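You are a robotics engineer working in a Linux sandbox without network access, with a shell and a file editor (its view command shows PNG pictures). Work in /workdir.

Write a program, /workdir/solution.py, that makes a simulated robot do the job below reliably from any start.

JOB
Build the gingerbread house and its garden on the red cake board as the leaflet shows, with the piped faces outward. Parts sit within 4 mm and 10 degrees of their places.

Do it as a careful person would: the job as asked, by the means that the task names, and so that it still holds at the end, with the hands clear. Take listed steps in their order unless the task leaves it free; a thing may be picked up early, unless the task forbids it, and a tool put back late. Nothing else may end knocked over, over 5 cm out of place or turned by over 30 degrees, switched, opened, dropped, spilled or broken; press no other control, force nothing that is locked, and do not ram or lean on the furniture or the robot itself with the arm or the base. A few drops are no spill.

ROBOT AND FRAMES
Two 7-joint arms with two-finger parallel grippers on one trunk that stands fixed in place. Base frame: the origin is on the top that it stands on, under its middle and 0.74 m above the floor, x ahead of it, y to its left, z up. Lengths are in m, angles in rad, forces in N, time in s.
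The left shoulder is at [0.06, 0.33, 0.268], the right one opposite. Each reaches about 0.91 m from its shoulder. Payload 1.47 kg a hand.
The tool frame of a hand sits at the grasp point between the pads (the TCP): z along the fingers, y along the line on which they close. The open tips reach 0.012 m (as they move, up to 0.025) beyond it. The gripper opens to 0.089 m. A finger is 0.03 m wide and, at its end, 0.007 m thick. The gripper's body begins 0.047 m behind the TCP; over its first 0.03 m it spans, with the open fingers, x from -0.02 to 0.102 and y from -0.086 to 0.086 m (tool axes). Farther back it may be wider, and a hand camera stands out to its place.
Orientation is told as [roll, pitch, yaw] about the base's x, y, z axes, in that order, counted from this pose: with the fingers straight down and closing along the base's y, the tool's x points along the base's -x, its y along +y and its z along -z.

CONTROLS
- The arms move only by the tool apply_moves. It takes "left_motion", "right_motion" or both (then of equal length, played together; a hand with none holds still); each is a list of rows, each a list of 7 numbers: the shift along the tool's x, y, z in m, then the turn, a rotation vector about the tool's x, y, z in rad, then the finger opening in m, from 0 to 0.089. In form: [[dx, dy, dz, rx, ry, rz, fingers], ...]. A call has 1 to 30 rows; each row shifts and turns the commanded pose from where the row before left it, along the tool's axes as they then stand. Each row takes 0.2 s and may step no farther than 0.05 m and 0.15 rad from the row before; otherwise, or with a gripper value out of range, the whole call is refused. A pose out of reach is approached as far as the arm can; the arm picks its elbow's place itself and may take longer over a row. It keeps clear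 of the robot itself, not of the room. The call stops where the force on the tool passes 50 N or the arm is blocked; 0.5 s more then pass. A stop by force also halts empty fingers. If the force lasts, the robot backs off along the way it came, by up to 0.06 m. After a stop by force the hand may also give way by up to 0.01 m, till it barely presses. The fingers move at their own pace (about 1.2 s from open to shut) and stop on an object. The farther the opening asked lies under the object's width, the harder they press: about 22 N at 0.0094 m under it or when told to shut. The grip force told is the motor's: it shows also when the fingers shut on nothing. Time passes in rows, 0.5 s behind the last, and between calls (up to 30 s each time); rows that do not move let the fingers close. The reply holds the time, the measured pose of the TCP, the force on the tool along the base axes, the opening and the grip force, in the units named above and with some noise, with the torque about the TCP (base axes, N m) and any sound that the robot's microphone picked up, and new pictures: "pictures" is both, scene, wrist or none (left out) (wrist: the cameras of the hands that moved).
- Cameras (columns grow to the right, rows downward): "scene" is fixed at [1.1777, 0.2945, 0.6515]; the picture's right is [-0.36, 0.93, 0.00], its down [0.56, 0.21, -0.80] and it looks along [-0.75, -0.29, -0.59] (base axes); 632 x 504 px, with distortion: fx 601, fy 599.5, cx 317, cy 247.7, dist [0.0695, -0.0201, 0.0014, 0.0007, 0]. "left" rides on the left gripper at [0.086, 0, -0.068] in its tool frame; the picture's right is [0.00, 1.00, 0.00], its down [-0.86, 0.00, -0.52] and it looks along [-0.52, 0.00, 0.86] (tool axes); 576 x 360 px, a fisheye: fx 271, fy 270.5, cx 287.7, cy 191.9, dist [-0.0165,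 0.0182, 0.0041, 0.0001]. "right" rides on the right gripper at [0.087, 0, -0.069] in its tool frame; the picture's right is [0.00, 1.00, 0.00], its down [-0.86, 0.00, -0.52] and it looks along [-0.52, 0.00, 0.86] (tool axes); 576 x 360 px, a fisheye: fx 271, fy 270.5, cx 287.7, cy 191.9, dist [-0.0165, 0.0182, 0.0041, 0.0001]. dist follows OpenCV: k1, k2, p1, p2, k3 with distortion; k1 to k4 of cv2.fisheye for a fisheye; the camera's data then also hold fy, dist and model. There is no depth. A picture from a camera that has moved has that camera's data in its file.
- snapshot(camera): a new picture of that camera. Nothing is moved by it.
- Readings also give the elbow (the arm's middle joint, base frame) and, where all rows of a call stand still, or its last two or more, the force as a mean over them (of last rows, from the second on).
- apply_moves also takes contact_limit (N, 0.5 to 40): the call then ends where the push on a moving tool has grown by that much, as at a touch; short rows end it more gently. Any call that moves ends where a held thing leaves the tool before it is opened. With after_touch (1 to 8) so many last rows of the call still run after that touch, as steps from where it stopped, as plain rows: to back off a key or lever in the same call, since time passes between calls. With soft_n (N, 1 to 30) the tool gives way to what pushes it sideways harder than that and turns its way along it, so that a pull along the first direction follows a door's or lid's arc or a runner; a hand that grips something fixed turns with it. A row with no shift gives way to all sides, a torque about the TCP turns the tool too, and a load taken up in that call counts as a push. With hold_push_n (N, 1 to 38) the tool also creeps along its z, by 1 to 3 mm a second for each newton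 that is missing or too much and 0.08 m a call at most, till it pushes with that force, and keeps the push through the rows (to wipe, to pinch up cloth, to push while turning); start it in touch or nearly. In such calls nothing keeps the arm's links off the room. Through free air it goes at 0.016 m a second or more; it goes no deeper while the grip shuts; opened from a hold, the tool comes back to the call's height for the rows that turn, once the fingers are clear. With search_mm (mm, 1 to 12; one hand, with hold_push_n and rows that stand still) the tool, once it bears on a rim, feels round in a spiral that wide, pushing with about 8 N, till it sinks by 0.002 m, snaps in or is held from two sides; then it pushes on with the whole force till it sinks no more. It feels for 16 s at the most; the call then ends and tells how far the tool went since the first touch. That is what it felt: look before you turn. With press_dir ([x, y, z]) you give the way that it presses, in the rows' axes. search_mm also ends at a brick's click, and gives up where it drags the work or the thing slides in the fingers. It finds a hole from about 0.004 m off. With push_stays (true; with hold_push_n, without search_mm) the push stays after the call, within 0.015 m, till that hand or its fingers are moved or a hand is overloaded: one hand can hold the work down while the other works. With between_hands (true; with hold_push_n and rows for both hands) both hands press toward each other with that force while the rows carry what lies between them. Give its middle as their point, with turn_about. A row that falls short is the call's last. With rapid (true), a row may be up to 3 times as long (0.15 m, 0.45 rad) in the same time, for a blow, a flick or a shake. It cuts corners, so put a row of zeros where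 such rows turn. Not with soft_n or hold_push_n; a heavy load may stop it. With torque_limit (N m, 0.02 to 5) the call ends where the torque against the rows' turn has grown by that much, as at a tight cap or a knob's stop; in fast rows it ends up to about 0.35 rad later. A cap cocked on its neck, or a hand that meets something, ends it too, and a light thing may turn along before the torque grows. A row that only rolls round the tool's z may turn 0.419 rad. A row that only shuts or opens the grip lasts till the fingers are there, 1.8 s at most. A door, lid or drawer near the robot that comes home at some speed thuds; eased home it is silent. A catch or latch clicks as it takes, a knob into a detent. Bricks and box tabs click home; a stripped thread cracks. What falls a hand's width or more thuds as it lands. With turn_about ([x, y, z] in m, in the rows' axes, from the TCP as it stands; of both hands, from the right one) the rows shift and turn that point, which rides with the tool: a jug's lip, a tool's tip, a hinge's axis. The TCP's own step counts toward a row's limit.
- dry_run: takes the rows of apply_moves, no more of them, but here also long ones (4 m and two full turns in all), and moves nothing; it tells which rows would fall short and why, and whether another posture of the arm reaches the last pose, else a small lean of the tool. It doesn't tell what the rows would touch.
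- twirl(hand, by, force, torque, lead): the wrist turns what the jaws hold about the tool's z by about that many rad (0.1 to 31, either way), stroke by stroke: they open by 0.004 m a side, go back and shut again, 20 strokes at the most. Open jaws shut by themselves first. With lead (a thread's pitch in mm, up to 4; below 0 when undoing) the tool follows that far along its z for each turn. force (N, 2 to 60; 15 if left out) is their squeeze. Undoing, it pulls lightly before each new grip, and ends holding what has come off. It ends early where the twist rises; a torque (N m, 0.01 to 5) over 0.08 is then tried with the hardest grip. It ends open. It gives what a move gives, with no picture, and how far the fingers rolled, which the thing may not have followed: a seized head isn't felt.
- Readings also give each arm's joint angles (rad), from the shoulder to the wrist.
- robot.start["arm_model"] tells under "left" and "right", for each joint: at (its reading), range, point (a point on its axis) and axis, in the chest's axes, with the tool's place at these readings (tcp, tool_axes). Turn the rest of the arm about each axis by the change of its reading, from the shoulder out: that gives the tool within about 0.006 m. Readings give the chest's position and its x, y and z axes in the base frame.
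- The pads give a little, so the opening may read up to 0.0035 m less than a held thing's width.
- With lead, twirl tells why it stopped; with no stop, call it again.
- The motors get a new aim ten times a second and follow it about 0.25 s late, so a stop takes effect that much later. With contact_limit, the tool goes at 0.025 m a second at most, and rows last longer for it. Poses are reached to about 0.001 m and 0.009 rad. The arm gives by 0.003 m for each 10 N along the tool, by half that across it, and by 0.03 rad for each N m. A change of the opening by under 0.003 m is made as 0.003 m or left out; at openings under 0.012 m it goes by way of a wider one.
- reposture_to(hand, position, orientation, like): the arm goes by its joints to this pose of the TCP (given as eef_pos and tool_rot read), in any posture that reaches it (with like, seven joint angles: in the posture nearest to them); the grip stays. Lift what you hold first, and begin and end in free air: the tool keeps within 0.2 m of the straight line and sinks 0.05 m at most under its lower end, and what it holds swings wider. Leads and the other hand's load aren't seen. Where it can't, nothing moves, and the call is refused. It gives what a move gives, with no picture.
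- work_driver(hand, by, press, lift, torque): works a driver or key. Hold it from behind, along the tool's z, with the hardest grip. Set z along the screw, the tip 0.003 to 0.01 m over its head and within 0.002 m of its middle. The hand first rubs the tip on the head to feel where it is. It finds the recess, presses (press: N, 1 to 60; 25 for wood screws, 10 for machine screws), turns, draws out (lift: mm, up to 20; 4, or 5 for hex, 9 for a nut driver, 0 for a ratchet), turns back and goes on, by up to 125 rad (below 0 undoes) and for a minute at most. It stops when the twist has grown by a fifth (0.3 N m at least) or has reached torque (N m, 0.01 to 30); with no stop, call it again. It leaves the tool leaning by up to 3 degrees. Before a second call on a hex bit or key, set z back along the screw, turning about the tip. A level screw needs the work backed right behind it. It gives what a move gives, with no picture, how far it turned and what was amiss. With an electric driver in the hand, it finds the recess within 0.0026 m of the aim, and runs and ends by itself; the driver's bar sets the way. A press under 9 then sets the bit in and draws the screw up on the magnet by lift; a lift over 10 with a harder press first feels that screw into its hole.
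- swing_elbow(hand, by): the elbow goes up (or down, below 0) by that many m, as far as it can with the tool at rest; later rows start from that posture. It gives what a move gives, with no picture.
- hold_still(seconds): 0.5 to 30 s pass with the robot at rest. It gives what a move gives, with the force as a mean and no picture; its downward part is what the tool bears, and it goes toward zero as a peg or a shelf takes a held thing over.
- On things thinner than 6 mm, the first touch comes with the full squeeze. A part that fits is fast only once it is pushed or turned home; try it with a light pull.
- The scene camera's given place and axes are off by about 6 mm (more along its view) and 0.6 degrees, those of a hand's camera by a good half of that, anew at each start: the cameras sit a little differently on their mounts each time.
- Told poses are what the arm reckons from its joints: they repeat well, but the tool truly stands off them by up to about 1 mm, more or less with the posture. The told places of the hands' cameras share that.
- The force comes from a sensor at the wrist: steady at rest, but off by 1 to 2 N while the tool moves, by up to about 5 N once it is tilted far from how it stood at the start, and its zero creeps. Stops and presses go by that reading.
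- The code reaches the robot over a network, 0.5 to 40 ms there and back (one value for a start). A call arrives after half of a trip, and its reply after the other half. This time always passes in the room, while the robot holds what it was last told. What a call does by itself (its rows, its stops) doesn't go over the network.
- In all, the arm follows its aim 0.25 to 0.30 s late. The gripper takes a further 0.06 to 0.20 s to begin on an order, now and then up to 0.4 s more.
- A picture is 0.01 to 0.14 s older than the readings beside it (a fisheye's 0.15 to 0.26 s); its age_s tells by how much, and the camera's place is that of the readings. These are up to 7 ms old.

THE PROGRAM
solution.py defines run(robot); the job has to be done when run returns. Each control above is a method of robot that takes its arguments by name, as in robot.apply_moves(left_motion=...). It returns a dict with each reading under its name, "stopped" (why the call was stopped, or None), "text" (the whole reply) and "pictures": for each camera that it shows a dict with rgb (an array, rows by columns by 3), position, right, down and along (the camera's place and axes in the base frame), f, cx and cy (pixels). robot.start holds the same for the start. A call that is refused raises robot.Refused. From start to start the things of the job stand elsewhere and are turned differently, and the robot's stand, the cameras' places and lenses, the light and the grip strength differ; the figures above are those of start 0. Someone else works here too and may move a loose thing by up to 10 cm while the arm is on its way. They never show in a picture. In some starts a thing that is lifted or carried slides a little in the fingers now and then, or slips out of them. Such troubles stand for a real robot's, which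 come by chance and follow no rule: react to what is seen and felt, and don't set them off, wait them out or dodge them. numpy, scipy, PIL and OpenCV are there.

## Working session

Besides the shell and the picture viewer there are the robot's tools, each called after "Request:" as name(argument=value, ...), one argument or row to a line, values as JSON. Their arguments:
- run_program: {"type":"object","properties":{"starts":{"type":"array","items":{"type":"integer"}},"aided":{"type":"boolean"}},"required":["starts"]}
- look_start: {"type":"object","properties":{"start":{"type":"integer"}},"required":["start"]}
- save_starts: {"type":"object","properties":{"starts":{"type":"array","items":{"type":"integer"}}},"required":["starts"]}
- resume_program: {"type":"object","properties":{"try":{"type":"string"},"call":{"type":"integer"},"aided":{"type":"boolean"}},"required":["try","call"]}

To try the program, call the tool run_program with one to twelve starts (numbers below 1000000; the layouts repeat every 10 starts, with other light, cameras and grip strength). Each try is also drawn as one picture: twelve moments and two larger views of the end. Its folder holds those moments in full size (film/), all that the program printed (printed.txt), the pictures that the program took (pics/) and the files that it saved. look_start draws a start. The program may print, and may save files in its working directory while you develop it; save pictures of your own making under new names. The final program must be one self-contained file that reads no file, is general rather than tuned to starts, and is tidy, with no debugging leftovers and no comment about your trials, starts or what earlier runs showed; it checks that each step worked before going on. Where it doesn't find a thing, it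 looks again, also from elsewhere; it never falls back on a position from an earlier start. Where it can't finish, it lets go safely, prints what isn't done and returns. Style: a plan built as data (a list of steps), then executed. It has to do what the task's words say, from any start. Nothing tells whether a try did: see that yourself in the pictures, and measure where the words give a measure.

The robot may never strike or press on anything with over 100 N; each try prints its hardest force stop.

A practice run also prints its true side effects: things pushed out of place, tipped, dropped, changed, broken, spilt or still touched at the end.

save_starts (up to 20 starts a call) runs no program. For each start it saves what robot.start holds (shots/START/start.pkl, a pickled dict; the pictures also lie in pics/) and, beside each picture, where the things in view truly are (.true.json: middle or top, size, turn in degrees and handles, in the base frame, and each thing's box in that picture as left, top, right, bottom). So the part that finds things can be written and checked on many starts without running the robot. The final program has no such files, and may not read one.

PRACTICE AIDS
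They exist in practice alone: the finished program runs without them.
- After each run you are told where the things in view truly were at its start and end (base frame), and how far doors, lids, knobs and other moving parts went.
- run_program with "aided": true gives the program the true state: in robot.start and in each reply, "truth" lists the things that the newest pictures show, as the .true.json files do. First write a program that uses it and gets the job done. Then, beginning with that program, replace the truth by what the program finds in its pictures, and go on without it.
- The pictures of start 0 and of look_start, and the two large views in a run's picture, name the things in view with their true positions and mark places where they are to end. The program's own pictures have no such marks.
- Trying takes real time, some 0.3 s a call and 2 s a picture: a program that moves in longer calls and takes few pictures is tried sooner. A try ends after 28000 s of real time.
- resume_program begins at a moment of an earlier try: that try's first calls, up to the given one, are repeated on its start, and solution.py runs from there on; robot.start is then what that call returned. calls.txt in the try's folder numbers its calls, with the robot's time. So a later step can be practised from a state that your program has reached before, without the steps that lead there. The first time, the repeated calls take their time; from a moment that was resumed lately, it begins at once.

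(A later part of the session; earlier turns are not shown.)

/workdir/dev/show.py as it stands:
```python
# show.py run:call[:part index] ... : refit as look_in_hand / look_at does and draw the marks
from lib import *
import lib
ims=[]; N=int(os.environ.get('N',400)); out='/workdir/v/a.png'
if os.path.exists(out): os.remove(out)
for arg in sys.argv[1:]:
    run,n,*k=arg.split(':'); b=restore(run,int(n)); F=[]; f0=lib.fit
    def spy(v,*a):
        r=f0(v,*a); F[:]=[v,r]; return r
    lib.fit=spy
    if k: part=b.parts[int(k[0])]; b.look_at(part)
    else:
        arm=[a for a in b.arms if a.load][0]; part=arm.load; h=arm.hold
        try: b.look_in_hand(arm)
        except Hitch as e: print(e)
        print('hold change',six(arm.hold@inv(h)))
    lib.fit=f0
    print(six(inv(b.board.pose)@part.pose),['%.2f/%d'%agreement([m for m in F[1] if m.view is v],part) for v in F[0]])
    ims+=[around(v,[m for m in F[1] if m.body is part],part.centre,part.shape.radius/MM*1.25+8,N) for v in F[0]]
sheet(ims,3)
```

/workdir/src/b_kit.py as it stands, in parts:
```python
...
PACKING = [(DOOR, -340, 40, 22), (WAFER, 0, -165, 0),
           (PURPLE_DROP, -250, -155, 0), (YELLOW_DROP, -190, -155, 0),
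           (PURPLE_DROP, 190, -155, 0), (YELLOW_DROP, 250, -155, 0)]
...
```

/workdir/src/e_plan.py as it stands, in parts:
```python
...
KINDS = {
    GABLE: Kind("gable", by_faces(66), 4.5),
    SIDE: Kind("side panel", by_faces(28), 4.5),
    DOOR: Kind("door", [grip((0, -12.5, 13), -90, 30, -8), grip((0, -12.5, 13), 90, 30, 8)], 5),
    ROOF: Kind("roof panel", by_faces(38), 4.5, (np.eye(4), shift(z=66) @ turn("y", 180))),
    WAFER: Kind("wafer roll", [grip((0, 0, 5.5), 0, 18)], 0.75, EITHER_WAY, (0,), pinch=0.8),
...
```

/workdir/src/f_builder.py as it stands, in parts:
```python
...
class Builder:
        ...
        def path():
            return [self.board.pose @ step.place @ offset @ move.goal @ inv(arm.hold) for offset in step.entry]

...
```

Request:
run_program(
  starts=[61,64,65,60,70,74,75,78],
  aided=true,
)

```text
start 61: the program ran to its end; ended at 849 s after 472 calls; force stops 0; side effects: none; picture: runs/028_start61/film.png
truly, at the start (base frame, m): red cake board middle [0.417, 0.03, 0.02], turned 44.0 degrees; gingerbread gable middle [0.175, -0.056, 0.058], turned 44.0 degrees; gingerbread gable middle [0.515, 0.268, 0.058], turned 44.0 degrees; gingerbread roof panel middle [0.219, -0.103, 0.043], turned 44.0 degrees; gingerbread roof panel middle [0.56, 0.221, 0.043], turned 44.0 degrees; gingerbread side panel middle [0.286, -0.13, 0.036], turned 44.0 degrees; gingerbread side panel middle [0.583, 0.153, 0.036], turned 44.0 degrees; chocolate door middle [0.143, -0.176, 0.033], turned 44.0 degrees; forked tree biscuit middle [0.213, -0.199, 0.043], turned 44.0 degrees; pointed tree biscuit middle [0.266, -0.239, 0.052], turned 44.0 degrees; gingerbread fence middle [0.334, -0.173, 0.026], turned 44.0 degrees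; forked tree biscuit middle [0.655, 0.222, 0.043], turned 44.0 degrees; pointed tree biscuit middle [0.693, 0.168, 0.052], turned 44.0 degrees; gingerbread fence middle [0.624, 0.103, 0.026], turned 44.0 degrees; wafer roll middle [0.531, -0.09, 0.019], turned -46.0 degrees; yellow fruit drop middle [0.386, -0.213, 0.021], turned 44.0 degrees
truly, at the end (base frame, m): red cake board middle [0.417, 0.03, 0.02], turned 44.0 degrees; gingerbread gable middle [0.417, 0.03, 0.07], turned 44.0 degrees; gingerbread gable middle [0.359, 0.091, 0.07], turned -136.0 degrees; gingerbread roof panel middle [0.365, 0.038, 0.099], turned -46.0 degrees; gingerbread roof panel middle [0.411, 0.083, 0.098], turned 134.0 degrees; gingerbread side panel middle [0.354, 0.028, 0.048], turned -46.0 degrees; gingerbread side panel middle [0.421, 0.093, 0.048], turned 134.0 degrees; chocolate door middle [0.423, 0.024, 0.045], turned 44.0 degrees; forked tree biscuit middle [0.316, -0.009, 0.055], turned 44.0 degrees; pointed tree biscuit middle [0.316, -0.009, 0.064], turned -46.0 degrees; gingerbread fence middle [0.411, -0.094, 0.038], turned 44.0 degrees; forked tree biscuit middle [0.461, 0.13, 0.055], turned 43.0 degrees; pointed tree biscuit middle [0.461, 0.13, 0.064], turned -47.0 degrees; gingerbread fence middle [0.541, 0.03, 0.038], turned 44.0 degrees; wafer roll middle [0.389, 0.06, 0.126], turned -136.0 degrees; yellow fruit drop middle [0.431, -0.023, 0.033], turned 44.0 degrees
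The house and its garden are built.
real 1308 cpu 117

start 64: the program ran to its end; ended at 930 s after 531 calls; force stops 0; side effects: none; picture: runs/028_start64/film.png
truly, at the start (base frame, m): red cake board middle [0.462, 0.085, 0.02], turned 45.0 degrees; gingerbread gable middle [0.222, -0.007, 0.058], turned 45.0 degrees; gingerbread gable middle [0.553, 0.326, 0.058], turned 45.0 degrees; gingerbread roof panel middle [0.268, -0.053, 0.043], turned 45.0 degrees; gingerbread roof panel middle [0.599, 0.28, 0.043], turned 45.0 degrees; gingerbread side panel middle [0.335, -0.077, 0.036], turned 45.0 degrees; gingerbread side panel middle [0.624, 0.213, 0.036], turned 45.0 degrees; chocolate door middle [0.193, -0.127, 0.033], turned 45.0 degrees; forked tree biscuit middle [0.264, -0.148, 0.043], turned 45.0 degrees; pointed tree biscuit middle [0.317, -0.187, 0.052], turned 45.0 degrees; gingerbread fence middle [0.384, -0.12, 0.026], turned 45.0 degrees; forked tree biscuit middle [0.695, 0.284, 0.043], turned 45.0 degrees; pointed tree biscuit middle [0.734, 0.231, 0.052], turned 45.0 degrees; gingerbread fence middle [0.667, 0.164, 0.026], turned 45.0 degrees; wafer roll middle [0.579, -0.031, 0.019], turned -45.0 degrees; yellow fruit drop middle [0.437, -0.159, 0.021], turned 45.0 degrees
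truly, at the end (base frame, m): red cake board middle [0.462, 0.086, 0.02], turned 45.0 degrees; gingerbread gable middle [0.462, 0.086, 0.07], turned 45.0 degrees; gingerbread gable middle [0.402, 0.146, 0.07], turned -135.0 degrees; gingerbread roof panel middle [0.409, 0.093, 0.099], turned -45.0 degrees; gingerbread roof panel middle [0.455, 0.138, 0.099], turned 135.0 degrees; gingerbread side panel middle [0.4, 0.082, 0.048], turned -45.0 degrees; gingerbread side panel middle [0.466, 0.148, 0.048], turned 135.0 degrees; chocolate door middle [0.468, 0.08, 0.045], turned 46.0 degrees; forked tree biscuit middle [0.362, 0.045, 0.055], turned 45.0 degrees; pointed tree biscuit middle [0.362, 0.045, 0.064], turned -45.0 degrees; gingerbread fence middle [0.459, -0.038, 0.038], turned 45.0 degrees; forked tree biscuit middle [0.503, 0.186, 0.055], turned 45.0 degrees; pointed tree biscuit middle [0.503, 0.186, 0.064], turned 135.0 degrees; gingerbread fence middle [0.586, 0.09, 0.038], turned 45.0 degrees; wafer roll middle [0.432, 0.116, 0.126], turned -135.0 degrees; yellow fruit drop middle [0.478, 0.032, 0.033], turned 45.0 degrees
The house and its garden are built.
real 1343 cpu 118

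start 65: the program ran to its end; ended at 961 s after 568 calls; force stops 0; side effects: none; picture: runs/028_start65/film.png
truly, at the start (base frame, m): red cake board middle [0.444, 0.07, 0.02], turned 43.0 degrees; gingerbread gable middle [0.201, -0.014, 0.058], turned 43.0 degrees; gingerbread gable middle [0.544, 0.307, 0.058], turned 43.0 degrees; gingerbread roof panel middle [0.245, -0.061, 0.043], turned 43.0 degrees; gingerbread roof panel middle [0.588, 0.26, 0.043], turned 43.0 degrees; gingerbread side panel middle [0.311, -0.088, 0.036], turned 43.0 degrees; gingerbread side panel middle [0.611, 0.192, 0.036], turned 43.0 degrees; chocolate door middle [0.168, -0.133, 0.033], turned 43.0 degrees; forked tree biscuit middle [0.238, -0.157, 0.043], turned 43.0 degrees; pointed tree biscuit middle [0.29, -0.197, 0.052], turned 43.0 degrees; gingerbread fence middle [0.359, -0.132, 0.026], turned 43.0 degrees; forked tree biscuit middle [0.684, 0.26, 0.043], turned 43.0 degrees; pointed tree biscuit middle [0.721, 0.206, 0.052], turned 43.0 degrees; gingerbread fence middle [0.651, 0.141, 0.026], turned 43.0 degrees; wafer roll middle [0.557, -0.05, 0.019], turned -47.0 degrees; yellow fruit drop middle [0.411, -0.173, 0.021], turned 43.0 degrees
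truly, at the end (base frame, m): red cake board middle [0.444, 0.07, 0.02], turned 43.0 degrees; gingerbread gable middle [0.445, 0.069, 0.07], turned 43.0 degrees; gingerbread gable middle [0.386, 0.131, 0.07], turned -137.0 degrees; gingerbread roof panel middle [0.393, 0.078, 0.098], turned -47.0 degrees; gingerbread roof panel middle [0.439, 0.122, 0.098], turned 133.0 degrees; gingerbread side panel middle [0.381, 0.068, 0.048], turned -47.0 degrees; gingerbread side panel middle [0.449, 0.132, 0.048], turned 133.0 degrees; chocolate door middle [0.45, 0.064, 0.045], turned 43.0 degrees; forked tree biscuit middle [0.342, 0.033, 0.055], turned 43.0 degrees; pointed tree biscuit middle [0.343, 0.032, 0.064], turned -47.0 degrees; gingerbread fence middle [0.437, -0.054, 0.038], turned 43.0 degrees; forked tree biscuit middle [0.488, 0.169, 0.055], turned 43.0 degrees; pointed tree biscuit middle [0.488, 0.168, 0.064], turned 133.0 degrees; gingerbread fence middle [0.568, 0.069, 0.038], turned 43.0 degrees; wafer roll middle [0.415, 0.101, 0.126], turned -137.0 degrees; yellow fruit drop middle [0.458, 0.016, 0.033], turned 43.0 degrees
@ 494 pick
back right drop: the fingers did not close on the part
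The house and its garden are built.
real 1455 cpu 122

start 60: the program ran to its end; ended at 863 s after 478 calls; force stops 0; side effects: none; picture: runs/028_start60/film.png
truly, at the start (base frame, m): red cake board middle [0.458, 0.094, 0.02], turned 45.0 degrees; gingerbread gable middle [0.217, 0.004, 0.058], turned 45.0 degrees; gingerbread gable middle [0.552, 0.334, 0.058], turned 45.0 degrees; gingerbread roof panel middle [0.262, -0.042, 0.043], turned 45.0 degrees; gingerbread roof panel middle [0.597, 0.288, 0.043], turned 45.0 degrees; gingerbread side panel middle [0.329, -0.067, 0.036], turned 45.0 degrees; gingerbread side panel middle [0.621, 0.22, 0.036], turned 45.0 degrees; chocolate door middle [0.187, -0.116, 0.033], turned 45.0 degrees; forked tree biscuit middle [0.258, -0.137, 0.043], turned 45.0 degrees; pointed tree biscuit middle [0.311, -0.177, 0.052], turned 45.0 degrees; gingerbread fence middle [0.378, -0.11, 0.026], turned 45.0 degrees; forked tree biscuit middle [0.693, 0.29, 0.043], turned 45.0 degrees; pointed tree biscuit middle [0.731, 0.237, 0.052], turned 45.0 degrees; gingerbread fence middle [0.663, 0.17, 0.026], turned 45.0 degrees; wafer roll middle [0.573, -0.023, 0.019], turned -45.0 degrees; yellow fruit drop middle [0.431, -0.149, 0.021], turned 45.0 degrees
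truly, at the end (base frame, m): red cake board middle [0.457, 0.094, 0.02], turned 45.0 degrees; gingerbread gable middle [0.458, 0.093, 0.07], turned 45.0 degrees; gingerbread gable middle [0.399, 0.154, 0.07], turned -136.0 degrees; gingerbread roof panel middle [0.405, 0.101, 0.098], turned -46.0 degrees; gingerbread roof panel middle [0.451, 0.146, 0.098], turned 134.0 degrees; gingerbread side panel middle [0.395, 0.091, 0.048], turned -45.0 degrees; gingerbread side panel middle [0.462, 0.156, 0.048], turned 134.0 degrees; chocolate door middle [0.463, 0.088, 0.045], turned 45.0 degrees; forked tree biscuit middle [0.356, 0.054, 0.055], turned 45.0 degrees; pointed tree biscuit middle [0.356, 0.054, 0.064], turned -45.0 degrees; gingerbread fence middle [0.453, -0.03, 0.038], turned 45.0 degrees; forked tree biscuit middle [0.499, 0.194, 0.055], turned 45.0 degrees; pointed tree biscuit middle [0.499, 0.194, 0.064], turned -45.0 degrees; gingerbread fence middle [0.581, 0.096, 0.038], turned 45.0 degrees; wafer roll middle [0.428, 0.123, 0.126], turned -136.0 degrees; yellow fruit drop middle [0.472, 0.041, 0.033], turned 45.0 degrees
The house and its garden are built.
real 1288 cpu 114

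start 70: the program ran to its end; ended at 1223 s after 664 calls; force stops 0; side effects: none; picture: runs/028_start70/film.png
truly, at the start (base frame, m): red cake board middle [0.458, 0.094, 0.02], turned 45.0 degrees; gingerbread gable middle [0.217, 0.004, 0.058], turned 45.0 degrees; gingerbread gable middle [0.552, 0.334, 0.058], turned 45.0 degrees; gingerbread roof panel middle [0.262, -0.042, 0.043], turned 45.0 degrees; gingerbread roof panel middle [0.597, 0.288, 0.043], turned 45.0 degrees; gingerbread side panel middle [0.329, -0.067, 0.036], turned 45.0 degrees; gingerbread side panel middle [0.621, 0.22, 0.036], turned 45.0 degrees; chocolate door middle [0.187, -0.116, 0.033], turned 45.0 degrees; forked tree biscuit middle [0.258, -0.137, 0.043], turned 45.0 degrees; pointed tree biscuit middle [0.311, -0.177, 0.052], turned 45.0 degrees; gingerbread fence middle [0.378, -0.11, 0.026], turned 45.0 degrees; forked tree biscuit middle [0.693, 0.29, 0.043], turned 45.0 degrees; pointed tree biscuit middle [0.731, 0.237, 0.052], turned 45.0 degrees; gingerbread fence middle [0.663, 0.17, 0.026], turned 45.0 degrees; wafer roll middle [0.573, -0.023, 0.019], turned -45.0 degrees; yellow fruit drop middle [0.431, -0.149, 0.021], turned 45.0 degrees
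truly, at the end (base frame, m): red cake board middle [0.458, 0.094, 0.02], turned 45.0 degrees; gingerbread gable middle [0.458, 0.094, 0.07], turned 45.0 degrees; gingerbread gable middle [0.399, 0.154, 0.07], turned -135.0 degrees; gingerbread roof panel middle [0.406, 0.101, 0.098], turned -45.0 degrees; gingerbread roof panel middle [0.451, 0.147, 0.098], turned 135.0 degrees; gingerbread side panel middle [0.395, 0.092, 0.048], turned -45.0 degrees; chocolate door middle [0.464, 0.088, 0.045], turned 45.0 degrees; forked tree biscuit middle [0.357, 0.054, 0.055], turned 45.0 degrees; pointed tree biscuit middle [0.32, -0.222, 0.019], turned 37.0 degrees; gingerbread fence middle [0.378, -0.11, 0.026], turned 45.0 degrees; forked tree biscuit middle [0.5, 0.195, 0.055], turned 45.0 degrees; pointed tree biscuit middle [0.731, 0.237, 0.052], turned 45.0 degrees; gingerbread fence middle [0.663, 0.17, 0.026], turned 45.0 degrees; wafer roll middle [0.429, 0.123, 0.126], turned -136.0 degrees; yellow fruit drop middle [0.431, -0.149, 0.021], turned 45.0 degrees; purple fruit drop middle [0.702, 0.117, 0.021], turned 45.0 degrees
@ 351 put
left pointed tree: the part does not go in
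@ 430 put
left pointed tree: the part does not go in
@ 533 put
left pointed tree: the part does not go in
@ 631 put
left pointed tree: the part does not go in
@ 654 choose
left pointed tree: no hand can bring the part to its place
Not done: left pointed tree, right pointed tree, left fence, right fence, back left drop, back right drop, front left drop, front right drop
real 1749 cpu 114

start 74: the program ran to its end; ended at 1035 s after 617 calls; force stops 0; side effects: none; picture: runs/028_start74/film.png
truly, at the start (base frame, m): red cake board middle [0.462, 0.085, 0.02], turned 45.0 degrees; gingerbread gable middle [0.222, -0.007, 0.058], turned 45.0 degrees; gingerbread gable middle [0.553, 0.326, 0.058], turned 45.0 degrees; gingerbread roof panel middle [0.268, -0.053, 0.043], turned 45.0 degrees; gingerbread roof panel middle [0.599, 0.28, 0.043], turned 45.0 degrees; gingerbread side panel middle [0.335, -0.077, 0.036], turned 45.0 degrees; gingerbread side panel middle [0.624, 0.213, 0.036], turned 45.0 degrees; chocolate door middle [0.193, -0.127, 0.033], turned 45.0 degrees; forked tree biscuit middle [0.264, -0.148, 0.043], turned 45.0 degrees; pointed tree biscuit middle [0.317, -0.187, 0.052], turned 45.0 degrees; gingerbread fence middle [0.384, -0.12, 0.026], turned 45.0 degrees; forked tree biscuit middle [0.695, 0.284, 0.043], turned 45.0 degrees; pointed tree biscuit middle [0.734, 0.231, 0.052], turned 45.0 degrees; gingerbread fence middle [0.667, 0.164, 0.026], turned 45.0 degrees; wafer roll middle [0.579, -0.031, 0.019], turned -45.0 degrees; yellow fruit drop middle [0.437, -0.159, 0.021], turned 45.0 degrees
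truly, at the end (base frame, m): red cake board middle [0.462, 0.085, 0.02], turned 45.0 degrees; gingerbread gable middle [0.462, 0.085, 0.07], turned 45.0 degrees; gingerbread gable middle [0.402, 0.145, 0.07], turned -135.0 degrees; gingerbread roof panel middle [0.409, 0.092, 0.099], turned -45.0 degrees; gingerbread roof panel middle [0.454, 0.139, 0.099], turned 135.0 degrees; gingerbread side panel middle [0.399, 0.082, 0.048], turned -45.0 degrees; gingerbread side panel middle [0.465, 0.148, 0.048], turned 135.0 degrees; chocolate door middle [0.467, 0.079, 0.045], turned 46.0 degrees; forked tree biscuit middle [0.362, 0.044, 0.055], turned 45.0 degrees; pointed tree biscuit middle [0.362, 0.044, 0.064], turned -45.0 degrees; gingerbread fence middle [0.459, -0.038, 0.038], turned 45.0 degrees; forked tree biscuit middle [0.503, 0.186, 0.055], turned 45.0 degrees; pointed tree biscuit middle [0.503, 0.186, 0.064], turned -45.0 degrees; gingerbread fence middle [0.586, 0.089, 0.038], turned 45.0 degrees; wafer roll middle [0.431, 0.115, 0.126], turned 45.0 degrees; yellow fruit drop middle [0.477, 0.032, 0.033], turned 45.0 degrees
@ 288 pick
wafer roll on the ridge: the fingers did not close on the part
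The house and its garden are built.
real 1495 cpu 118

start 75: the program ran to its end; ended at 909 s after 527 calls; force stops 0; side effects: none; picture: runs/028_start75/film.png
truly, at the start (base frame, m): red cake board middle [0.444, 0.07, 0.02], turned 43.0 degrees; gingerbread gable middle [0.201, -0.014, 0.058], turned 43.0 degrees; gingerbread gable middle [0.544, 0.307, 0.058], turned 43.0 degrees; gingerbread roof panel middle [0.245, -0.061, 0.043], turned 43.0 degrees; gingerbread roof panel middle [0.588, 0.26, 0.043], turned 43.0 degrees; gingerbread side panel middle [0.311, -0.088, 0.036], turned 43.0 degrees; gingerbread side panel middle [0.611, 0.192, 0.036], turned 43.0 degrees; chocolate door middle [0.168, -0.133, 0.033], turned 43.0 degrees; forked tree biscuit middle [0.238, -0.157, 0.043], turned 43.0 degrees; pointed tree biscuit middle [0.29, -0.197, 0.052], turned 43.0 degrees; gingerbread fence middle [0.359, -0.132, 0.026], turned 43.0 degrees; forked tree biscuit middle [0.684, 0.26, 0.043], turned 43.0 degrees; pointed tree biscuit middle [0.721, 0.206, 0.052], turned 43.0 degrees; gingerbread fence middle [0.651, 0.141, 0.026], turned 43.0 degrees; wafer roll middle [0.557, -0.05, 0.019], turned -47.0 degrees; yellow fruit drop middle [0.411, -0.173, 0.021], turned 43.0 degrees
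truly, at the end (base frame, m): red cake board middle [0.444, 0.07, 0.02], turned 43.0 degrees; gingerbread gable middle [0.444, 0.071, 0.07], turned 43.0 degrees; gingerbread gable middle [0.386, 0.133, 0.07], turned -137.0 degrees; gingerbread roof panel middle [0.392, 0.079, 0.098], turned -47.0 degrees; gingerbread roof panel middle [0.439, 0.123, 0.098], turned 133.0 degrees; gingerbread side panel middle [0.381, 0.07, 0.048], turned -47.0 degrees; gingerbread side panel middle [0.449, 0.133, 0.048], turned 133.0 degrees; chocolate door middle [0.449, 0.065, 0.045], turned 43.0 degrees; forked tree biscuit middle [0.342, 0.033, 0.055], turned 43.0 degrees; pointed tree biscuit middle [0.342, 0.033, 0.064], turned -46.0 degrees; gingerbread fence middle [0.437, -0.054, 0.038], turned 43.0 degrees; forked tree biscuit middle [0.488, 0.17, 0.055], turned 43.0 degrees; pointed tree biscuit middle [0.488, 0.17, 0.064], turned -47.0 degrees; gingerbread fence middle [0.568, 0.069, 0.038], turned 43.0 degrees; wafer roll middle [0.416, 0.101, 0.126], turned -137.0 degrees; yellow fruit drop middle [0.458, 0.016, 0.033], turned 43.0 degrees
The house and its garden are built.
real 1364 cpu 115

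start 78: the program ran to its end; ended at 896 s after 510 calls; force stops 0; side effects: none; picture: runs/028_start78/film.png
truly, at the start (base frame, m): red cake board middle [0.437, 0.067, 0.02], turned 46.0 degrees; gingerbread gable middle [0.199, -0.031, 0.058], turned 46.0 degrees; gingerbread gable middle [0.523, 0.309, 0.058], turned 46.0 degrees; gingerbread roof panel middle [0.246, -0.076, 0.043], turned 46.0 degrees; gingerbread roof panel middle [0.57, 0.264, 0.043], turned 46.0 degrees; gingerbread side panel middle [0.314, -0.099, 0.036], turned 46.0 degrees; gingerbread side panel middle [0.597, 0.198, 0.036], turned 46.0 degrees; chocolate door middle [0.174, -0.152, 0.033], turned 46.0 degrees; forked tree biscuit middle [0.245, -0.172, 0.043], turned 46.0 degrees; pointed tree biscuit middle [0.299, -0.209, 0.052], turned 46.0 degrees; gingerbread fence middle [0.365, -0.14, 0.026], turned 46.0 degrees; forked tree biscuit middle [0.666, 0.27, 0.043], turned 46.0 degrees; pointed tree biscuit middle [0.706, 0.218, 0.052], turned 46.0 degrees; gingerbread fence middle [0.64, 0.149, 0.026], turned 46.0 degrees; wafer roll middle [0.557, -0.047, 0.019], turned -44.0 degrees; yellow fruit drop middle [0.419, -0.178, 0.021], turned 46.0 degrees
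truly, at the end (base frame, m): red cake board middle [0.437, 0.067, 0.02], turned 46.0 degrees; gingerbread gable middle [0.438, 0.067, 0.07], turned 46.0 degrees; gingerbread gable middle [0.376, 0.125, 0.07], turned -134.0 degrees; gingerbread roof panel middle [0.384, 0.073, 0.099], turned -44.0 degrees; gingerbread roof panel middle [0.43, 0.119, 0.099], turned 136.0 degrees; gingerbread side panel middle [0.375, 0.063, 0.048], turned -44.0 degrees; gingerbread side panel middle [0.44, 0.129, 0.048], turned 136.0 degrees; chocolate door middle [0.444, 0.061, 0.045], turned 47.0 degrees; forked tree biscuit middle [0.338, 0.024, 0.055], turned 46.0 degrees; pointed tree biscuit middle [0.339, 0.024, 0.064], turned -44.0 degrees; gingerbread fence middle [0.437, -0.058, 0.038], turned 46.0 degrees; forked tree biscuit middle [0.476, 0.168, 0.055], turned 46.0 degrees; pointed tree biscuit middle [0.477, 0.168, 0.064], turned 136.0 degrees; gingerbread fence middle [0.561, 0.073, 0.038], turned 46.0 degrees; wafer roll middle [0.407, 0.096, 0.126], turned -134.0 degrees; yellow fruit drop middle [0.454, 0.014, 0.033], turned 46.0 degrees
The house and its garden are built.
real 1371 cpu 114
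```

```bash
cd /workdir; ls runs/028_start70 runs/028_start70/film | tr '\n' ' '; grep -l leant runs/028*/log.txt; ./lg 028_start70 "STEP left pointed" HITCH | head -90 | grep -v "w 1[23]\.. 0" | cut -c1-190
```

```text
runs/028_start70: calls.txt film film.png log.pkl log.txt pics printed.txt solution.py  runs/028_start70/film: 00_0s.png 01_294s.png 02_412s.png 03_603s.png 04_749s.png 05_836s.png 06_908s.png 07_967s.png 08_1089s.png 09_1129s.png 10_1147s.png 11_1223s.png runs/028_start65/log.txt
runs/028_start74/log.txt
[283 525.5] STEP left pointed tree
[284 534.3] r 30 [-965.9 -392. 198.1] F [ 0.4 -0.3 -0.1] w 88.7 0.0 
[285 535.2] r 2 [-1024.1 -355.2 200. ] F [ 0.1 -0.1 -0.8] w 88.7 0.1 
[286 536.4] swing r 0 [-1024.9 -354.5 200.6] F [ 0.2 -0.1 -0.3] w 88.7 0.1 
[287 537.8] repos r 0 [-1025.6 -354.5 201. ] F [ 0.1 -0.1 -0.6] w 88.7 0.2 
[288 537.8] move left [ 0. 0. 92.2 180. -0. -0. ] [ 0. 0. 0. -0. -0. -180.]
[289 542.6] l 19 [-293.7 -88.1 132.8] F [ 1. -0.6 0.1] w 20.7 0.0 
[290 543.3] l 1 c3 [-295.2 -86.5 133.7] F [ 0.2 -0.2 0.1] w 20.7 0.0 
[291 544.1] fit 0.2 s [-0.5 0. 0.2] [0. 0. 0.] [ 0. -0. -0.] [-1. -0.2 -0.1 -0.5 -0.2 -0.5] | white:0.00/0,0.00/0,0.96/586 point:0.93/122,0.00/0,0.63/51
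[292 546.5] l 8 c3 [-295.2 -89. 101.5] F [ 0.3 -0.3 0.3] w 20.7 0.0 
[295 549.4] l 1 [-295.2 -89. 101.4] F [ 0.2 -0.2 0.4] w 8.0 0.1 
[296 550.1] l 1 [-295.2 -89. 101.4] F [ 0.4 -0.3 0.1] w 8.0 0.0 
[299 552.7] l 1 [-295.2 -88.9 102.5] F [ 0.3 -0.1 0.1] w 7.2 1.3 
[300 553.5] l 1 [-295.2 -88.9 102.5] F [ 0.1 -0.1 0.4] w 7.2 1.4 
[303 556.1] l 1 [-295.2 -88.8 102.4] F [ 0.4 -0.1 0.1] w 7.6 0.0 
[304 556.9] l 1 [-295.2 -88.8 102.4] F [ 0.5 -0.1 0.2] w 7.6 0.0 
[307 559.5] l 1 [-295.2 -88.8 102.3] F [ 0.3 -0.1 0.1] w 7.6 0.0 
[308 560.3] l 1 [-295.2 -88.8 102.3] F [ 0.2 -0.1 0.2] w 7.6 0.1 
[311 562.9] l 1 [-295.2 -88.8 102.2] F [ 0.3 -0.1 0.3] w 7.6 0.1 
[312 563.7] l 1 [-295.2 -88.8 102.2] F [0.1 0. 0.1] w 7.6 0.1 
[315 566.3] l 1 [-295.2 -88.8 102.1] F [ 0.3 -0.3 0.1] w 7.2 0.1 
[316 567.1] l 1 [-295.2 -88.8 102.1] F [ 0.4 -0.1 0.2] w 7.2 0.0 
[319 569.7] l 1 [-295.2 -88.8 102. ] F [ 0.4 -0.1 0.1] w 7.2 2.1 
[320 570.5] l 1 [-295.2 -88.8 102. ] F [ 0.4 -0.1 0.3] w 7.2 2.4 
[321 571.6] l 3 [-295.3 -88.8 116.2] F [ 0.2 -0.4 0. ] w 7.2 2.3 
[322 576.1] l 18 [-99.7 42.7 200.3] F [0.1 0. 0. ] w 7.2 2.0 
[323 577.2] l 3 c3 [-100. 42.4 184.9] F [ 0.2 -0.1 0.2] w 7.2 1.9 
[324 583.8] r 30 [-222.2 -250.3 154.7] F [ 0. -0.3 -0.4] w 88.7 0.1 
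[325 584.8] r 2 [-189.5 -195.1 150.2] F [-0.9 -0.4 -0.7] w 88.7 0.1 
[326 586.8] repos r 0 [-188.9 -195.2 150.3] F [-0.1 -0.4 -0.3] w 88.7 0.1 
[327 587.5] fit 0.4 s [ 0.2 -0.2 0.2] [-0.5 -0.2 -0.1] [0.2 0.1 0.1] [-0. 0.5 0.1 -0.3 -0. 0. ] | white:0.85/435,0.93/471,0.95/349 point:0.91/45,0.64/69,0.80/56
[327 587.5] wide [-0. 0.1 0.2 -0.1 0.1 0. ] 0.77/172
[328 592.2] l 25 c4 [-99.7 41.6 145.8] F [ 0.4 -0.1 -0.1] w 6.8 1.6 TOUCH row 17 
[329 593.4] l 3 [-99.3 44. 144.3] F [ 0.4 0. -0.1] w 6.8 2.1 
[330 597.1] l 16 c4 [-99.9 43.5 114.1] F [ 0.2 -0.4 0. ] w 7.2 1.7 
[331 597.9] fit 0.4 s [ 0.4 -0.3 0.5] [-0.7 -0.2 -0.1] [0.1 0.1 0.1] [ 0. 0.1 0. -0.2 0. 0. ] | white:0.84/299,0.92/465,0.95/353 point:0.61/33,0.20/20,0.29/7
[331 597.9] wide [-0.1 0. -7.1 -0.1 -0.9 0. ] 0.72/57
[331 597.9] wide [ 2.7 0.1 -2.3 -0.1 -1.9 0. ] 0.63/67
[332 602.4] l 15 [-99.9 43.4 186. ] F [ 0.3 -0.1 -0.3] w 7.2 1.9 
[333 603.1] fit 0.4 s [ 0.2 -0.3 0.4] [-0.6 -0.3 -0.1] [0.2 0.1 0.1] [ 0. 0. 0. -0.1 -0. -0. ] | white:0.84/434,0.93/469,0.94/351 point:0.88/57,0.65/65,0.69/55
[333 603.1] wide [ 0. -0. 0.1 -0. -0.1 -0. ] 0.73/177
[333 603.1] wide [ 0.3 -0. -0.1 -0. -0.3 -0. ] 0.72/178
[334 610.0] l 27 c4 [-99. 41.8 113. ] F [0.3 0. 0.7] w 6.8 1.5 TOUCH row 27 
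[335 611.1] l 3 [-99.2 42.4 113.2] F [ 1.6 -0.1 3.8] w 6.8 1.5 
[336 612.4] l 3 c4 [-99.4 42.6 113.2] F [ 0.4 -0.1 0.8] w 6.8 1.8 TOUCH row 3 
[337 613.5] l 3 [-99.3 42.6 113.1] F [0.4 0. 7.1] w 7.2 1.8 
[338 614.3] fit 0.4 s [ 0.3 -0.3 0.6] [-0.6 -0.2 -0.1] [0.1 0. 0.1] [-0. -0.1 0. -0. -0. -0. ] | white:0.85/305,0.93/465,0.95/351 point:0.66/35,0.62/16,0.57/7
[338 614.3] wide [-0.1 -0.1 0.7 0. -1.1 -0. ] 0.73/60
[338 614.3] wide [ 3.5 -0. -3. 0. -2.5 0. ] 0.66/74
[339 618.5] l 14 [-99.3 43.6 175.7] F [ 0.4 -0.2 0. ] w 7.2 1.8 
[340 619.3] fit 0.5 s [ 0.4 -0.2 0.4] [-0.7 -0.4 -0.1] [0. 0.1 0.1] [ 0. 0.1 -0. -0.1 0.1 -0.1] | white:0.83/425,0.94/470,0.94/345 point:0.82/50,0.67/61,0.67/54
[340 619.3] wide [ 0. 0. -0.6 -0. 0.6 -0. ] 0.75/166
[340 619.3] wide [-0.1 0. 0. -0. 0.3 -0. ] 0.74/167
[341 625.8] l 25 c4 [-98.8 44. 112.8] F [ 0.4 -0.1 0.6] w 6.8 2.3 TOUCH row 25 
[342 627.0] l 3 [-99.2 43.2 113.2] F [1.4 0.4 4.1] w 6.8 1.3 
[343 628.2] l 3 c4 [-99.4 43.4 113. ] F [ 0.6 -0.3 0.6] w 7.2 1.7 TOUCH row 3 
[344 629.3] l 3 [-99.5 42.6 113.1] F [1.1 0.6 7.1] w 7.2 1.1 
[345 630.1] fit 0.4 s [ 0.4 -0.3 0.6] [-0.7 -0.2 -0.1] [0.1 0.1 0.1] [ 0. -0.1 0. -0. -0. 0. ] | white:0.87/317,0.93/466,0.95/350 point:0.59/37,0.56/16,0.00/7
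[345 630.1] wide [-0.1 -0. 0.5 0. -1.1 -0. ] 0.62/58
[345 630.1] wide [ 1.5 -0. -1.2 0. -1.4 -0. ] 0.67/64
[346 634.3] l 14 [-100. 43.8 176.4] F [ 0.3 -0.4 -0.2] w 6.8 2.3 
[347 635.1] fit 0.4 s [ 0.4 -0.2 0.4] [-0.6 -0.3 -0.1] [0.1 0.1 0.2] [ 0. -0.1 -0.1 0.1 0.1 -0. ] | white:0.82/435,0.93/469,0.94/350 point:0.74/43,0.65/63,0.69/54
[347 635.1] wide [ 0. 0. -0.6 0. 0.5 -0. ] 0.73/157
[347 635.1] wide [-0.2 0. 0. 0. 0.3 0. ] 0.72/158
[348 641.5] l 25 c4 [-99.1 43.7 113.2] F [ 0.2 -0.2 0.6] w 6.8 1.5 TOUCH row 25 
[349 642.6] l 3 [-99.1 43. 113.3] F [0.8 0.4 4.3] w 6.8 2.1 
[350 643.4] fit 0.4 s [ 0.5 -0.3 0.4] [-0.8 -0.1 -0.1] [0.1 0.3 0.2] [-0. -0. 0. -0. -0. 0.] | white:0.83/321,0.93/466,0.95/352 point:0.81/32,0.62/16,0.38/8
[350 643.4] wide [-0.1 -0. 0.3 -0. -0.7 -0. ] 0.68/57
[350 643.4] wide [-0.3 -0. 0.5 -0. -0.7 -0. ] 0.68/57
[351 647.6] l 14 [-99.6 43.6 176.6] F [ 0.4 -0.1 -0.3] w 7.2 1.8 
[351 647.6] HITCH in put the part does not go in
[367 680.6] STEP left pointed tree
[368 681.4] locate 0.1 s 0.805 [-300.9 -88.4 10.6 0.2 0.2 1. ]
[369 688.3] r 30 [-965. -393. 196.8] F [ 0.1 -0.1 -0.5] w 88.7 0.0 
[370 689.2] r 2 [-1025.7 -355.1 200.7] F [ 0. -0.1 -0.3] w 88.7 0.1 
[371 690.5] swing r 0 [-1025.6 -354.8 200.9] F [ 0. -0.3 -0.1] w 88.7 0.0 
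```

```bash
cd /workdir; ./lr 028_start70 372 640 | grep -v -E "l 1 \[|^[0-9]+ (swing |repos )?r " | cut -c1-150 | sed 's/fit \[.*| white[^ ]*/fit/' | head -120
```

```text
373 l 19 [-301.5 -88.7 125.] F [0.5 -0.2 0.2] w 88.7 0.1 
374 locate 0.1 s 0.8522727272727273 [-300.4 -89.2 9.5 -0.5 0.2 0.2]
374 FOUND pointed tree [-300.4 -89.2 9.5 -0.5 0.2 0.2]
375 move left [0. 0. 92.2 180. 0. 0.] [0. 0. 0. 0. 0. 180.]
376 l 16 [-301.3 -88.6 135.4] F [0.6 -0.4 0.3] w 20.7 0.1 
377 l 1 c3 [-300.9 -88.6 132.1] F [0.4 -0.3 0.4] w 20.7 0.1 
378 fit point:0.98/120,0.00/0,0.63/52
379 l 8 c3 [-301.4 -89. 100.7] F [0.4 -0.4 0.1] w 20.7 0.0 
396 l 3 [-302.1 -89.1 115.2] F [0.5 -0.1 0.] w 7.2 1.7 
397 l 19 [-100.6 42.7 211.5] F [0.5 -0.2 -0.1] w 7.2 1.0 
399 l 6 c3 [-100.6 42.3 186.2] F [0.3 -0.4 0.2] w 7.2 1.4 
403 fit point:0.92/59,0.57/69,0.64/56
403 wide [0.1 0.1 0.1 -0.1 0.6 0.] 0.70/186
404 l 25 c4 [-100.5 42.8 140.8] F [0.5 0.1 0.3] w 7.2 2.1 TOUCH row 18 
405 l 3 [-99.6 44.2 139.2] F [0.4 -0.1 0.2] w 7.2 1.3 
406 l 14 c4 [-99.3 44.3 113.7] F [0.4 -0.4 0.2] w 7.2 2.0 
407 fit point:0.54/41,0.05/19,0.71/7
407 wide [-0.1 -0. -15.1 -0. -1.3 0.] 0.70/63
407 wide [2.9 0. -2.4 -0. -2.4 0.] 0.63/83
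408 l 15 [-100.1 43.7 186.] F [0.5 -0.2 0.1] w 7.2 1.6 
409 l 2 [-100.3 43.5 195.] F [0.2 -0.2 -0.2] w 7.2 1.3 
411 l 5 c3 [-100.1 43.1 171.1] F [0.1 -0.4 0.1] w 6.8 1.8 
412 fit point:0.86/43,0.55/64,0.63/52
412 wide [-0. 0. 0. -0.1 -0.2 -0.] 0.66/160
412 wide [0.2 0. -0.1 -0.1 -0.4 0.] 0.64/159
413 l 25 c4 [-99.9 43.8 112.8] F [0.4 -0.4 0.3] w 6.8 1.8 TOUCH row 23 
414 l 3 [-100.1 42.9 112.9] F [0.3 -0.1 3.7] w 7.2 1.1 
415 fit point:0.71/38,0.31/13,0.64/11
415 wide [-0.1 0. 0. -0. -1.1 0.] 0.69/61
415 wide [3.8 0. -3.3 -0. -4.2 0.] 0.65/83
416 l 12 [-100. 43.4 170.3] F [0.1 -0.3 -0.1] w 6.8 2.0 
417 fit point:0.77/44,0.67/60,0.68/50
417 wide [-0. 0.1 0.5 -0. -0.7 0.] 0.75/154
417 wide [0.3 0.1 -0.3 -0. -0.5 -0.] 0.74/153
418 l 25 c4 [-99.1 43.4 113.1] F [0.2 -0.4 0.8] w 6.8 1.5 TOUCH row 22 
419 l 3 [-99.2 43.7 113.1] F [1.1 0.1 4.1] w 6.8 0.8 
420 fit point:0.80/40,0.38/13,0.18/11
420 wide [-0.1 -0. -0. 0. -0.6 -0.] 0.61/62
420 wide [2. 0. -0.6 0. 3.2 -0.] 0.55/83
421 l 12 [-98.7 43.3 171.] F [0.4 -0.1 0.2] w 6.8 1.3 
422 fit point:0.67/46,0.59/59,0.59/51
422 wide [-0.1 0.1 -0. -0. -0.7 0.] 0.63/156
422 wide [0. 0.1 -0.1 -0. -1.1 -0.] 0.61/156
423 l 25 c4 [-98.5 43.7 113.1] F [0.1 -0.1 1.] w 7.2 1.5 TOUCH row 22 
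424 l 3 [-98.4 43.5 113.1] F [-0.1 -0. 2.9] w 7.2 1.3 
425 l 7 c4 [-98.9 43.7 113.1] F [0.4 -0.1 1.] w 7.2 1.3 TOUCH row 3 
426 l 3 [-99.9 41.6 113.2] F [2.3 0.9 7.9] w 7.2 1.6 
427 l 7 c4 [-99.9 42. 113.2] F [-0. 0.3 1.3] w 7.2 1.9 TOUCH row 4 
428 l 3 [-99.5 41.5 113.] F [-1.6 0.4 10.4] w 7.2 1.6 
429 fit point:0.72/39,0.33/15,0.27/11
429 wide [-0. 0. 0.8 0. -0.2 -0.] 0.48/64
429 wide [2.2 0.1 -0.3 0. 2.4 0.] 0.55/76
430 l 12 [-100.2 43.4 164.4] F [0.4 -0.1 -0.2] w 6.8 1.5 
430 HITCH in put the part does not go in
436 l 16 [-301.3 -87.3 191.3] F [0.1 -0.3 0.2] w 7.2 1.6 
437 l 13 c3 [-301.9 -86.2 132.1] F [0.5 -0.2 0.1] w 7.2 1.5 
438 l 12 c4 [-301.2 -86. 101.3] F [0.4 -0.1 0.2] w 7.2 1.6 
441 l 8 [-301. -85.3 147.4] F [0.2 -0.4 0.2] w 14.1 0.0 
444 l 7 [-301. -84.6 187.8] F [0.4 0. 0.2] w 22.0 0.1 
445 l 21 [249.5 50.4 276.9] F [0.3 -0.1 0.2] w 88.7 0.2 
446 l 22 c3 [250.4 51.1 171.7] F [0.3 -0.3 0.6] w 88.7 0.1 
446 STEP left pointed tree
447 locate 0.6 s 0.788659793814433 [-305.9 -86.5 9.3 0.1 0. -0.1]
452 l 19 [-304.9 -86.9 127.1] F [0.1 -0.1 0.2] w 88.7 0.1 
453 locate 0.1 s 0.8587570621468926 [-305.6 -88.7 9.3 -0.5 0.2 -0.2]
453 FOUND pointed tree [-305.6 -88.7 9.3 -0.5 0.2 -0.2]
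454 move left [0. 0. 92.2 180. 0. 0.] [0. 0. 0. 0. 0. 180.]
455 l 16 [-305.4 -86.8 139.8] F [0.4 -0.1 0.1] w 21.3 0.1 
456 l 2 c3 [-305.2 -86.7 132.4] F [0.4 -0.1 0.1] w 21.3 0.1 
457 fit point:0.97/120,0.00/0,0.64/53
458 l 8 c3 [-305.6 -88.8 100.8] F [0.4 0.1 0.4] w 21.3 0.1 
491 l 3 [-305.7 -88. 116.5] F [0.4 0. 0.] w 6.8 2.6 
492 l 19 [-99.8 41.8 212.2] F [0.4 -0.2 0.3] w 6.8 2.3 
494 l 6 c3 [-100.8 43.2 186.3] F [0.4 -0.2 0.5] w 6.8 2.2 
498 fit point:0.86/59,0.60/65,0.73/56
498 wide [0.2 0.1 0.1 -0.1 0.6 -0.] 0.73/183
499 l 25 c4 [-99.7 42.1 152.5] F [0.4 -0.1 0.2] w 7.2 2.8 TOUCH row 15 
500 l 3 [-99.6 42.2 150.7] F [0.3 -0.4 0.3] w 7.2 2.7 
501 l 19 c4 [-100. 42.6 143.7] F [0.4 -0.4 0.1] w 6.8 2.8 TOUCH row 8 
502 l 3 [-99.8 42.2 142.1] F [0.3 -0.1 1.1] w 6.8 3.1 
503 l 15 c4 [-99.8 42.2 140.5] F [0.2 -0.4 -0.3] w 6.8 2.7 TOUCH row 4 
504 l 3 [-100. 42.6 140.] F [0.5 -0.4 2.4] w 7.2 2.2 
505 l 13 c4 [-99.5 42.3 137.1] F [0.5 -0.1 0.1] w 6.8 2.3 TOUCH row 5 
506 l 3 [-100.3 43.1 135.7] F [0.5 -0.1 0.3] w 6.8 3.1 
507 l 12 c4 [-99.8 41.5 134.3] F [0.5 -0.5 0.1] w 6.8 3.1 TOUCH row 4 
508 l 3 [-99.8 43.1 133.7] F [0.6 -0.6 2.3] w 7.2 2.8 
509 fit point:0.56/39,0.53/19,0.32/22
509 wide [0.2 0. 2.2 0. 1.3 0.] 0.59/80
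509 wide [-0.1 0. 0. 0. 1.7 0.] 0.56/79
510 l 11 [-99.9 43.6 185.3] F [0.6 -0.4 0.] w 6.8 2.5 
511 fit point:0.88/60,0.32/68,0.32/56
511 wide [-0.3 0. -14.5 0. -3.6 -0.] 0.64/166
511 wide [1.6 -0.1 -0.9 -0. -3. -0.] 0.75/181
512 l 29 c4 [-100.1 44.4 140.2] F [0.4 -0.3 0.1] w 7.2 2.6 TOUCH row 18 
513 l 3 [-99.1 44.7 137.9] F [0.2 -0.2 0.4] w 7.2 2.7 
514 l 20 c4 [-99.4 44.1 137.2] F [0.3 0. 0.] w 7.2 2.5 TOUCH row 5 
515 l 3 [-100. 45. 134.5] F [0.2 -0.2 0.] w 7.2 2.6 
516 l 18 c4 [-99.8 43.7 128.1] F [0.4 -0.1 0.] w 7.2 3.0 TOUCH row 8 
517 l 3 [-100.1 45.7 127.1] F [0.5 -0.9 0.2] w 7.2 2.1 
518 l 14 c4 [-100. 44.4 113.1] F [0.4 -0.4 1.4] w 7.2 2.8 TOUCH row 10 
519 l 3 [-100. 43.9 113.1] F [0.6 0.9 4.9] w 7.2 2.2 
520 fit point:0.51/41,0.11/19,0.58/12
520 wide [0.1 0. -4.3 0. 0.5 0.] 0.42/72
520 wide [1.3 0. -4.8 -0. 2.3 0.] 0.52/81
521 l 13 [-100. 43.3 171.9] F [0.3 -0.3 0.3] w 6.8 2.1 
522 fit point:0.60/47,0.39/64,0.60/47
522 wide [-0.4 0.1 -0.5 -0.1 -3. 0.] 0.65/158
522 wide [-0.3 0. -0.2 -0. -1.6 0.] 0.62/156
523 l 26 c4 [-99.5 45. 113.2] F [0.4 -0.1 1.] w 7.2 2.3 TOUCH row 22 
524 l 3 [-99.4 44.7 113.1] F [-0.9 0.2 4.] w 7.2 2.4 
525 l 9 c4 [-99.2 45.4 113.3] F [-0.4 -0.4 1.] w 7.2 2.4 TOUCH row 3 
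526 l 3 [-99.3 45.2 113.1] F [2. -0.4 7.1] w 6.8 2.2 
527 fit point:0.74/39,0.18/22,0.53/19
527 wide [-0.1 -0.1 -0.4 0.1 -1.2 -0.] 0.52/83
527 wide [2.7 -0.1 -3.7 0.1 -4.2 -0.] 0.62/94
528 l 12 [-99.2 46.1 165.] F [0.4 -0.4 0.2] w 6.8 2.7 
529 fit point:0.76/37,0.41/61,0.51/63
529 wide [0. 0. 3.3 -0. 0.5 0.] 0.66/161
529 wide [-2.9 -0.1 -0.3 -0. 3.6 -0.] 0.66/159
530 l 26 c4 [-99. 49.9 112.9] F [0.5 -0.2 1.1] w 6.8 2.5 TOUCH row 23 
```

```bash
cd /workdir; for r in 65 74; do grep leant runs/028_start$r/log.txt | sed 's/  */ /g' | cut -c1-200; done; python3 - <<'E'
import sys; sys.path.insert(0,'/workdir/dev')
from lib import *
print([(i,KINDS[p[0]].name,p[1]) for i,p in enumerate(PACKING)])
E
cd dev; python3 show.py 028_start70:327 028_start70:331 028_start70:327:9
```

```text
[ 4 10.6] repos l 0 [249.4 49.8 300.7] q [-0.1 0.4 0.2 1.3 0.2 1.7 0.9] F [ 0.4 -0.1 0.4] w 88.7 0.0 {'the left upper arm leant on something, up to 4 N': ''}
[507 856.1] apply l 9 [ 227.7 -149.6 80.2] q [-0.2 0.9 0.6 1.5 0.2 0.7 -1.4] F [-0.9 0.5 0.1] w 33.5 0.2 {'the left upper arm leant on something, up to 6 N': ''}
[ 4 10.7] repos l 0 [249.5 50.2 300.1] q [-0.2 0.5 0.2 1.1 0.2 1.8 0.9] F [-0. -0.3 0.4] w 88.8 0.1 {'the left upper arm leant on something, up to 4 N': ''}
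[(0, 'door', -340), (1, 'wafer roll', 0), (2, 'purple drop', -250), (3, 'yellow drop', -190), (4, 'purple drop', 190), (5, 'yellow drop', 250), (6, 'gable', -235), (7, 'roof panel', -235), (8, 'side panel', -205), (9, 'forked tree', -305), (10, 'pointed tree', -295), (11, 'fence', -200), (12, 'gable', 235), (13, 'roof panel', 235), (14, 'side panel', 205), (15, 'forked tree', 305), (16, 'pointed tree', 295), (17, 'fence', 200)]
hold change [-0.    0.33  0.06 -0.34 -0.02  0.02]
[-101.21   42.06   93.2    -0.5     0.49  -89.99] ['0.82/57', '0.67/66', '0.75/57']
hold change [ 0.02  0.04  0.01 -0.17  0.01  0.05]
[-100.09   42.31   22.42   -0.25   -0.14  -90.06] ['0.76/33', '0.12/16', '0.00/8']
[-99.52  43.42  21.98  -0.26  -0.07  -0.53] ['0.87/70', '0.84/91', '0.73/15']
```

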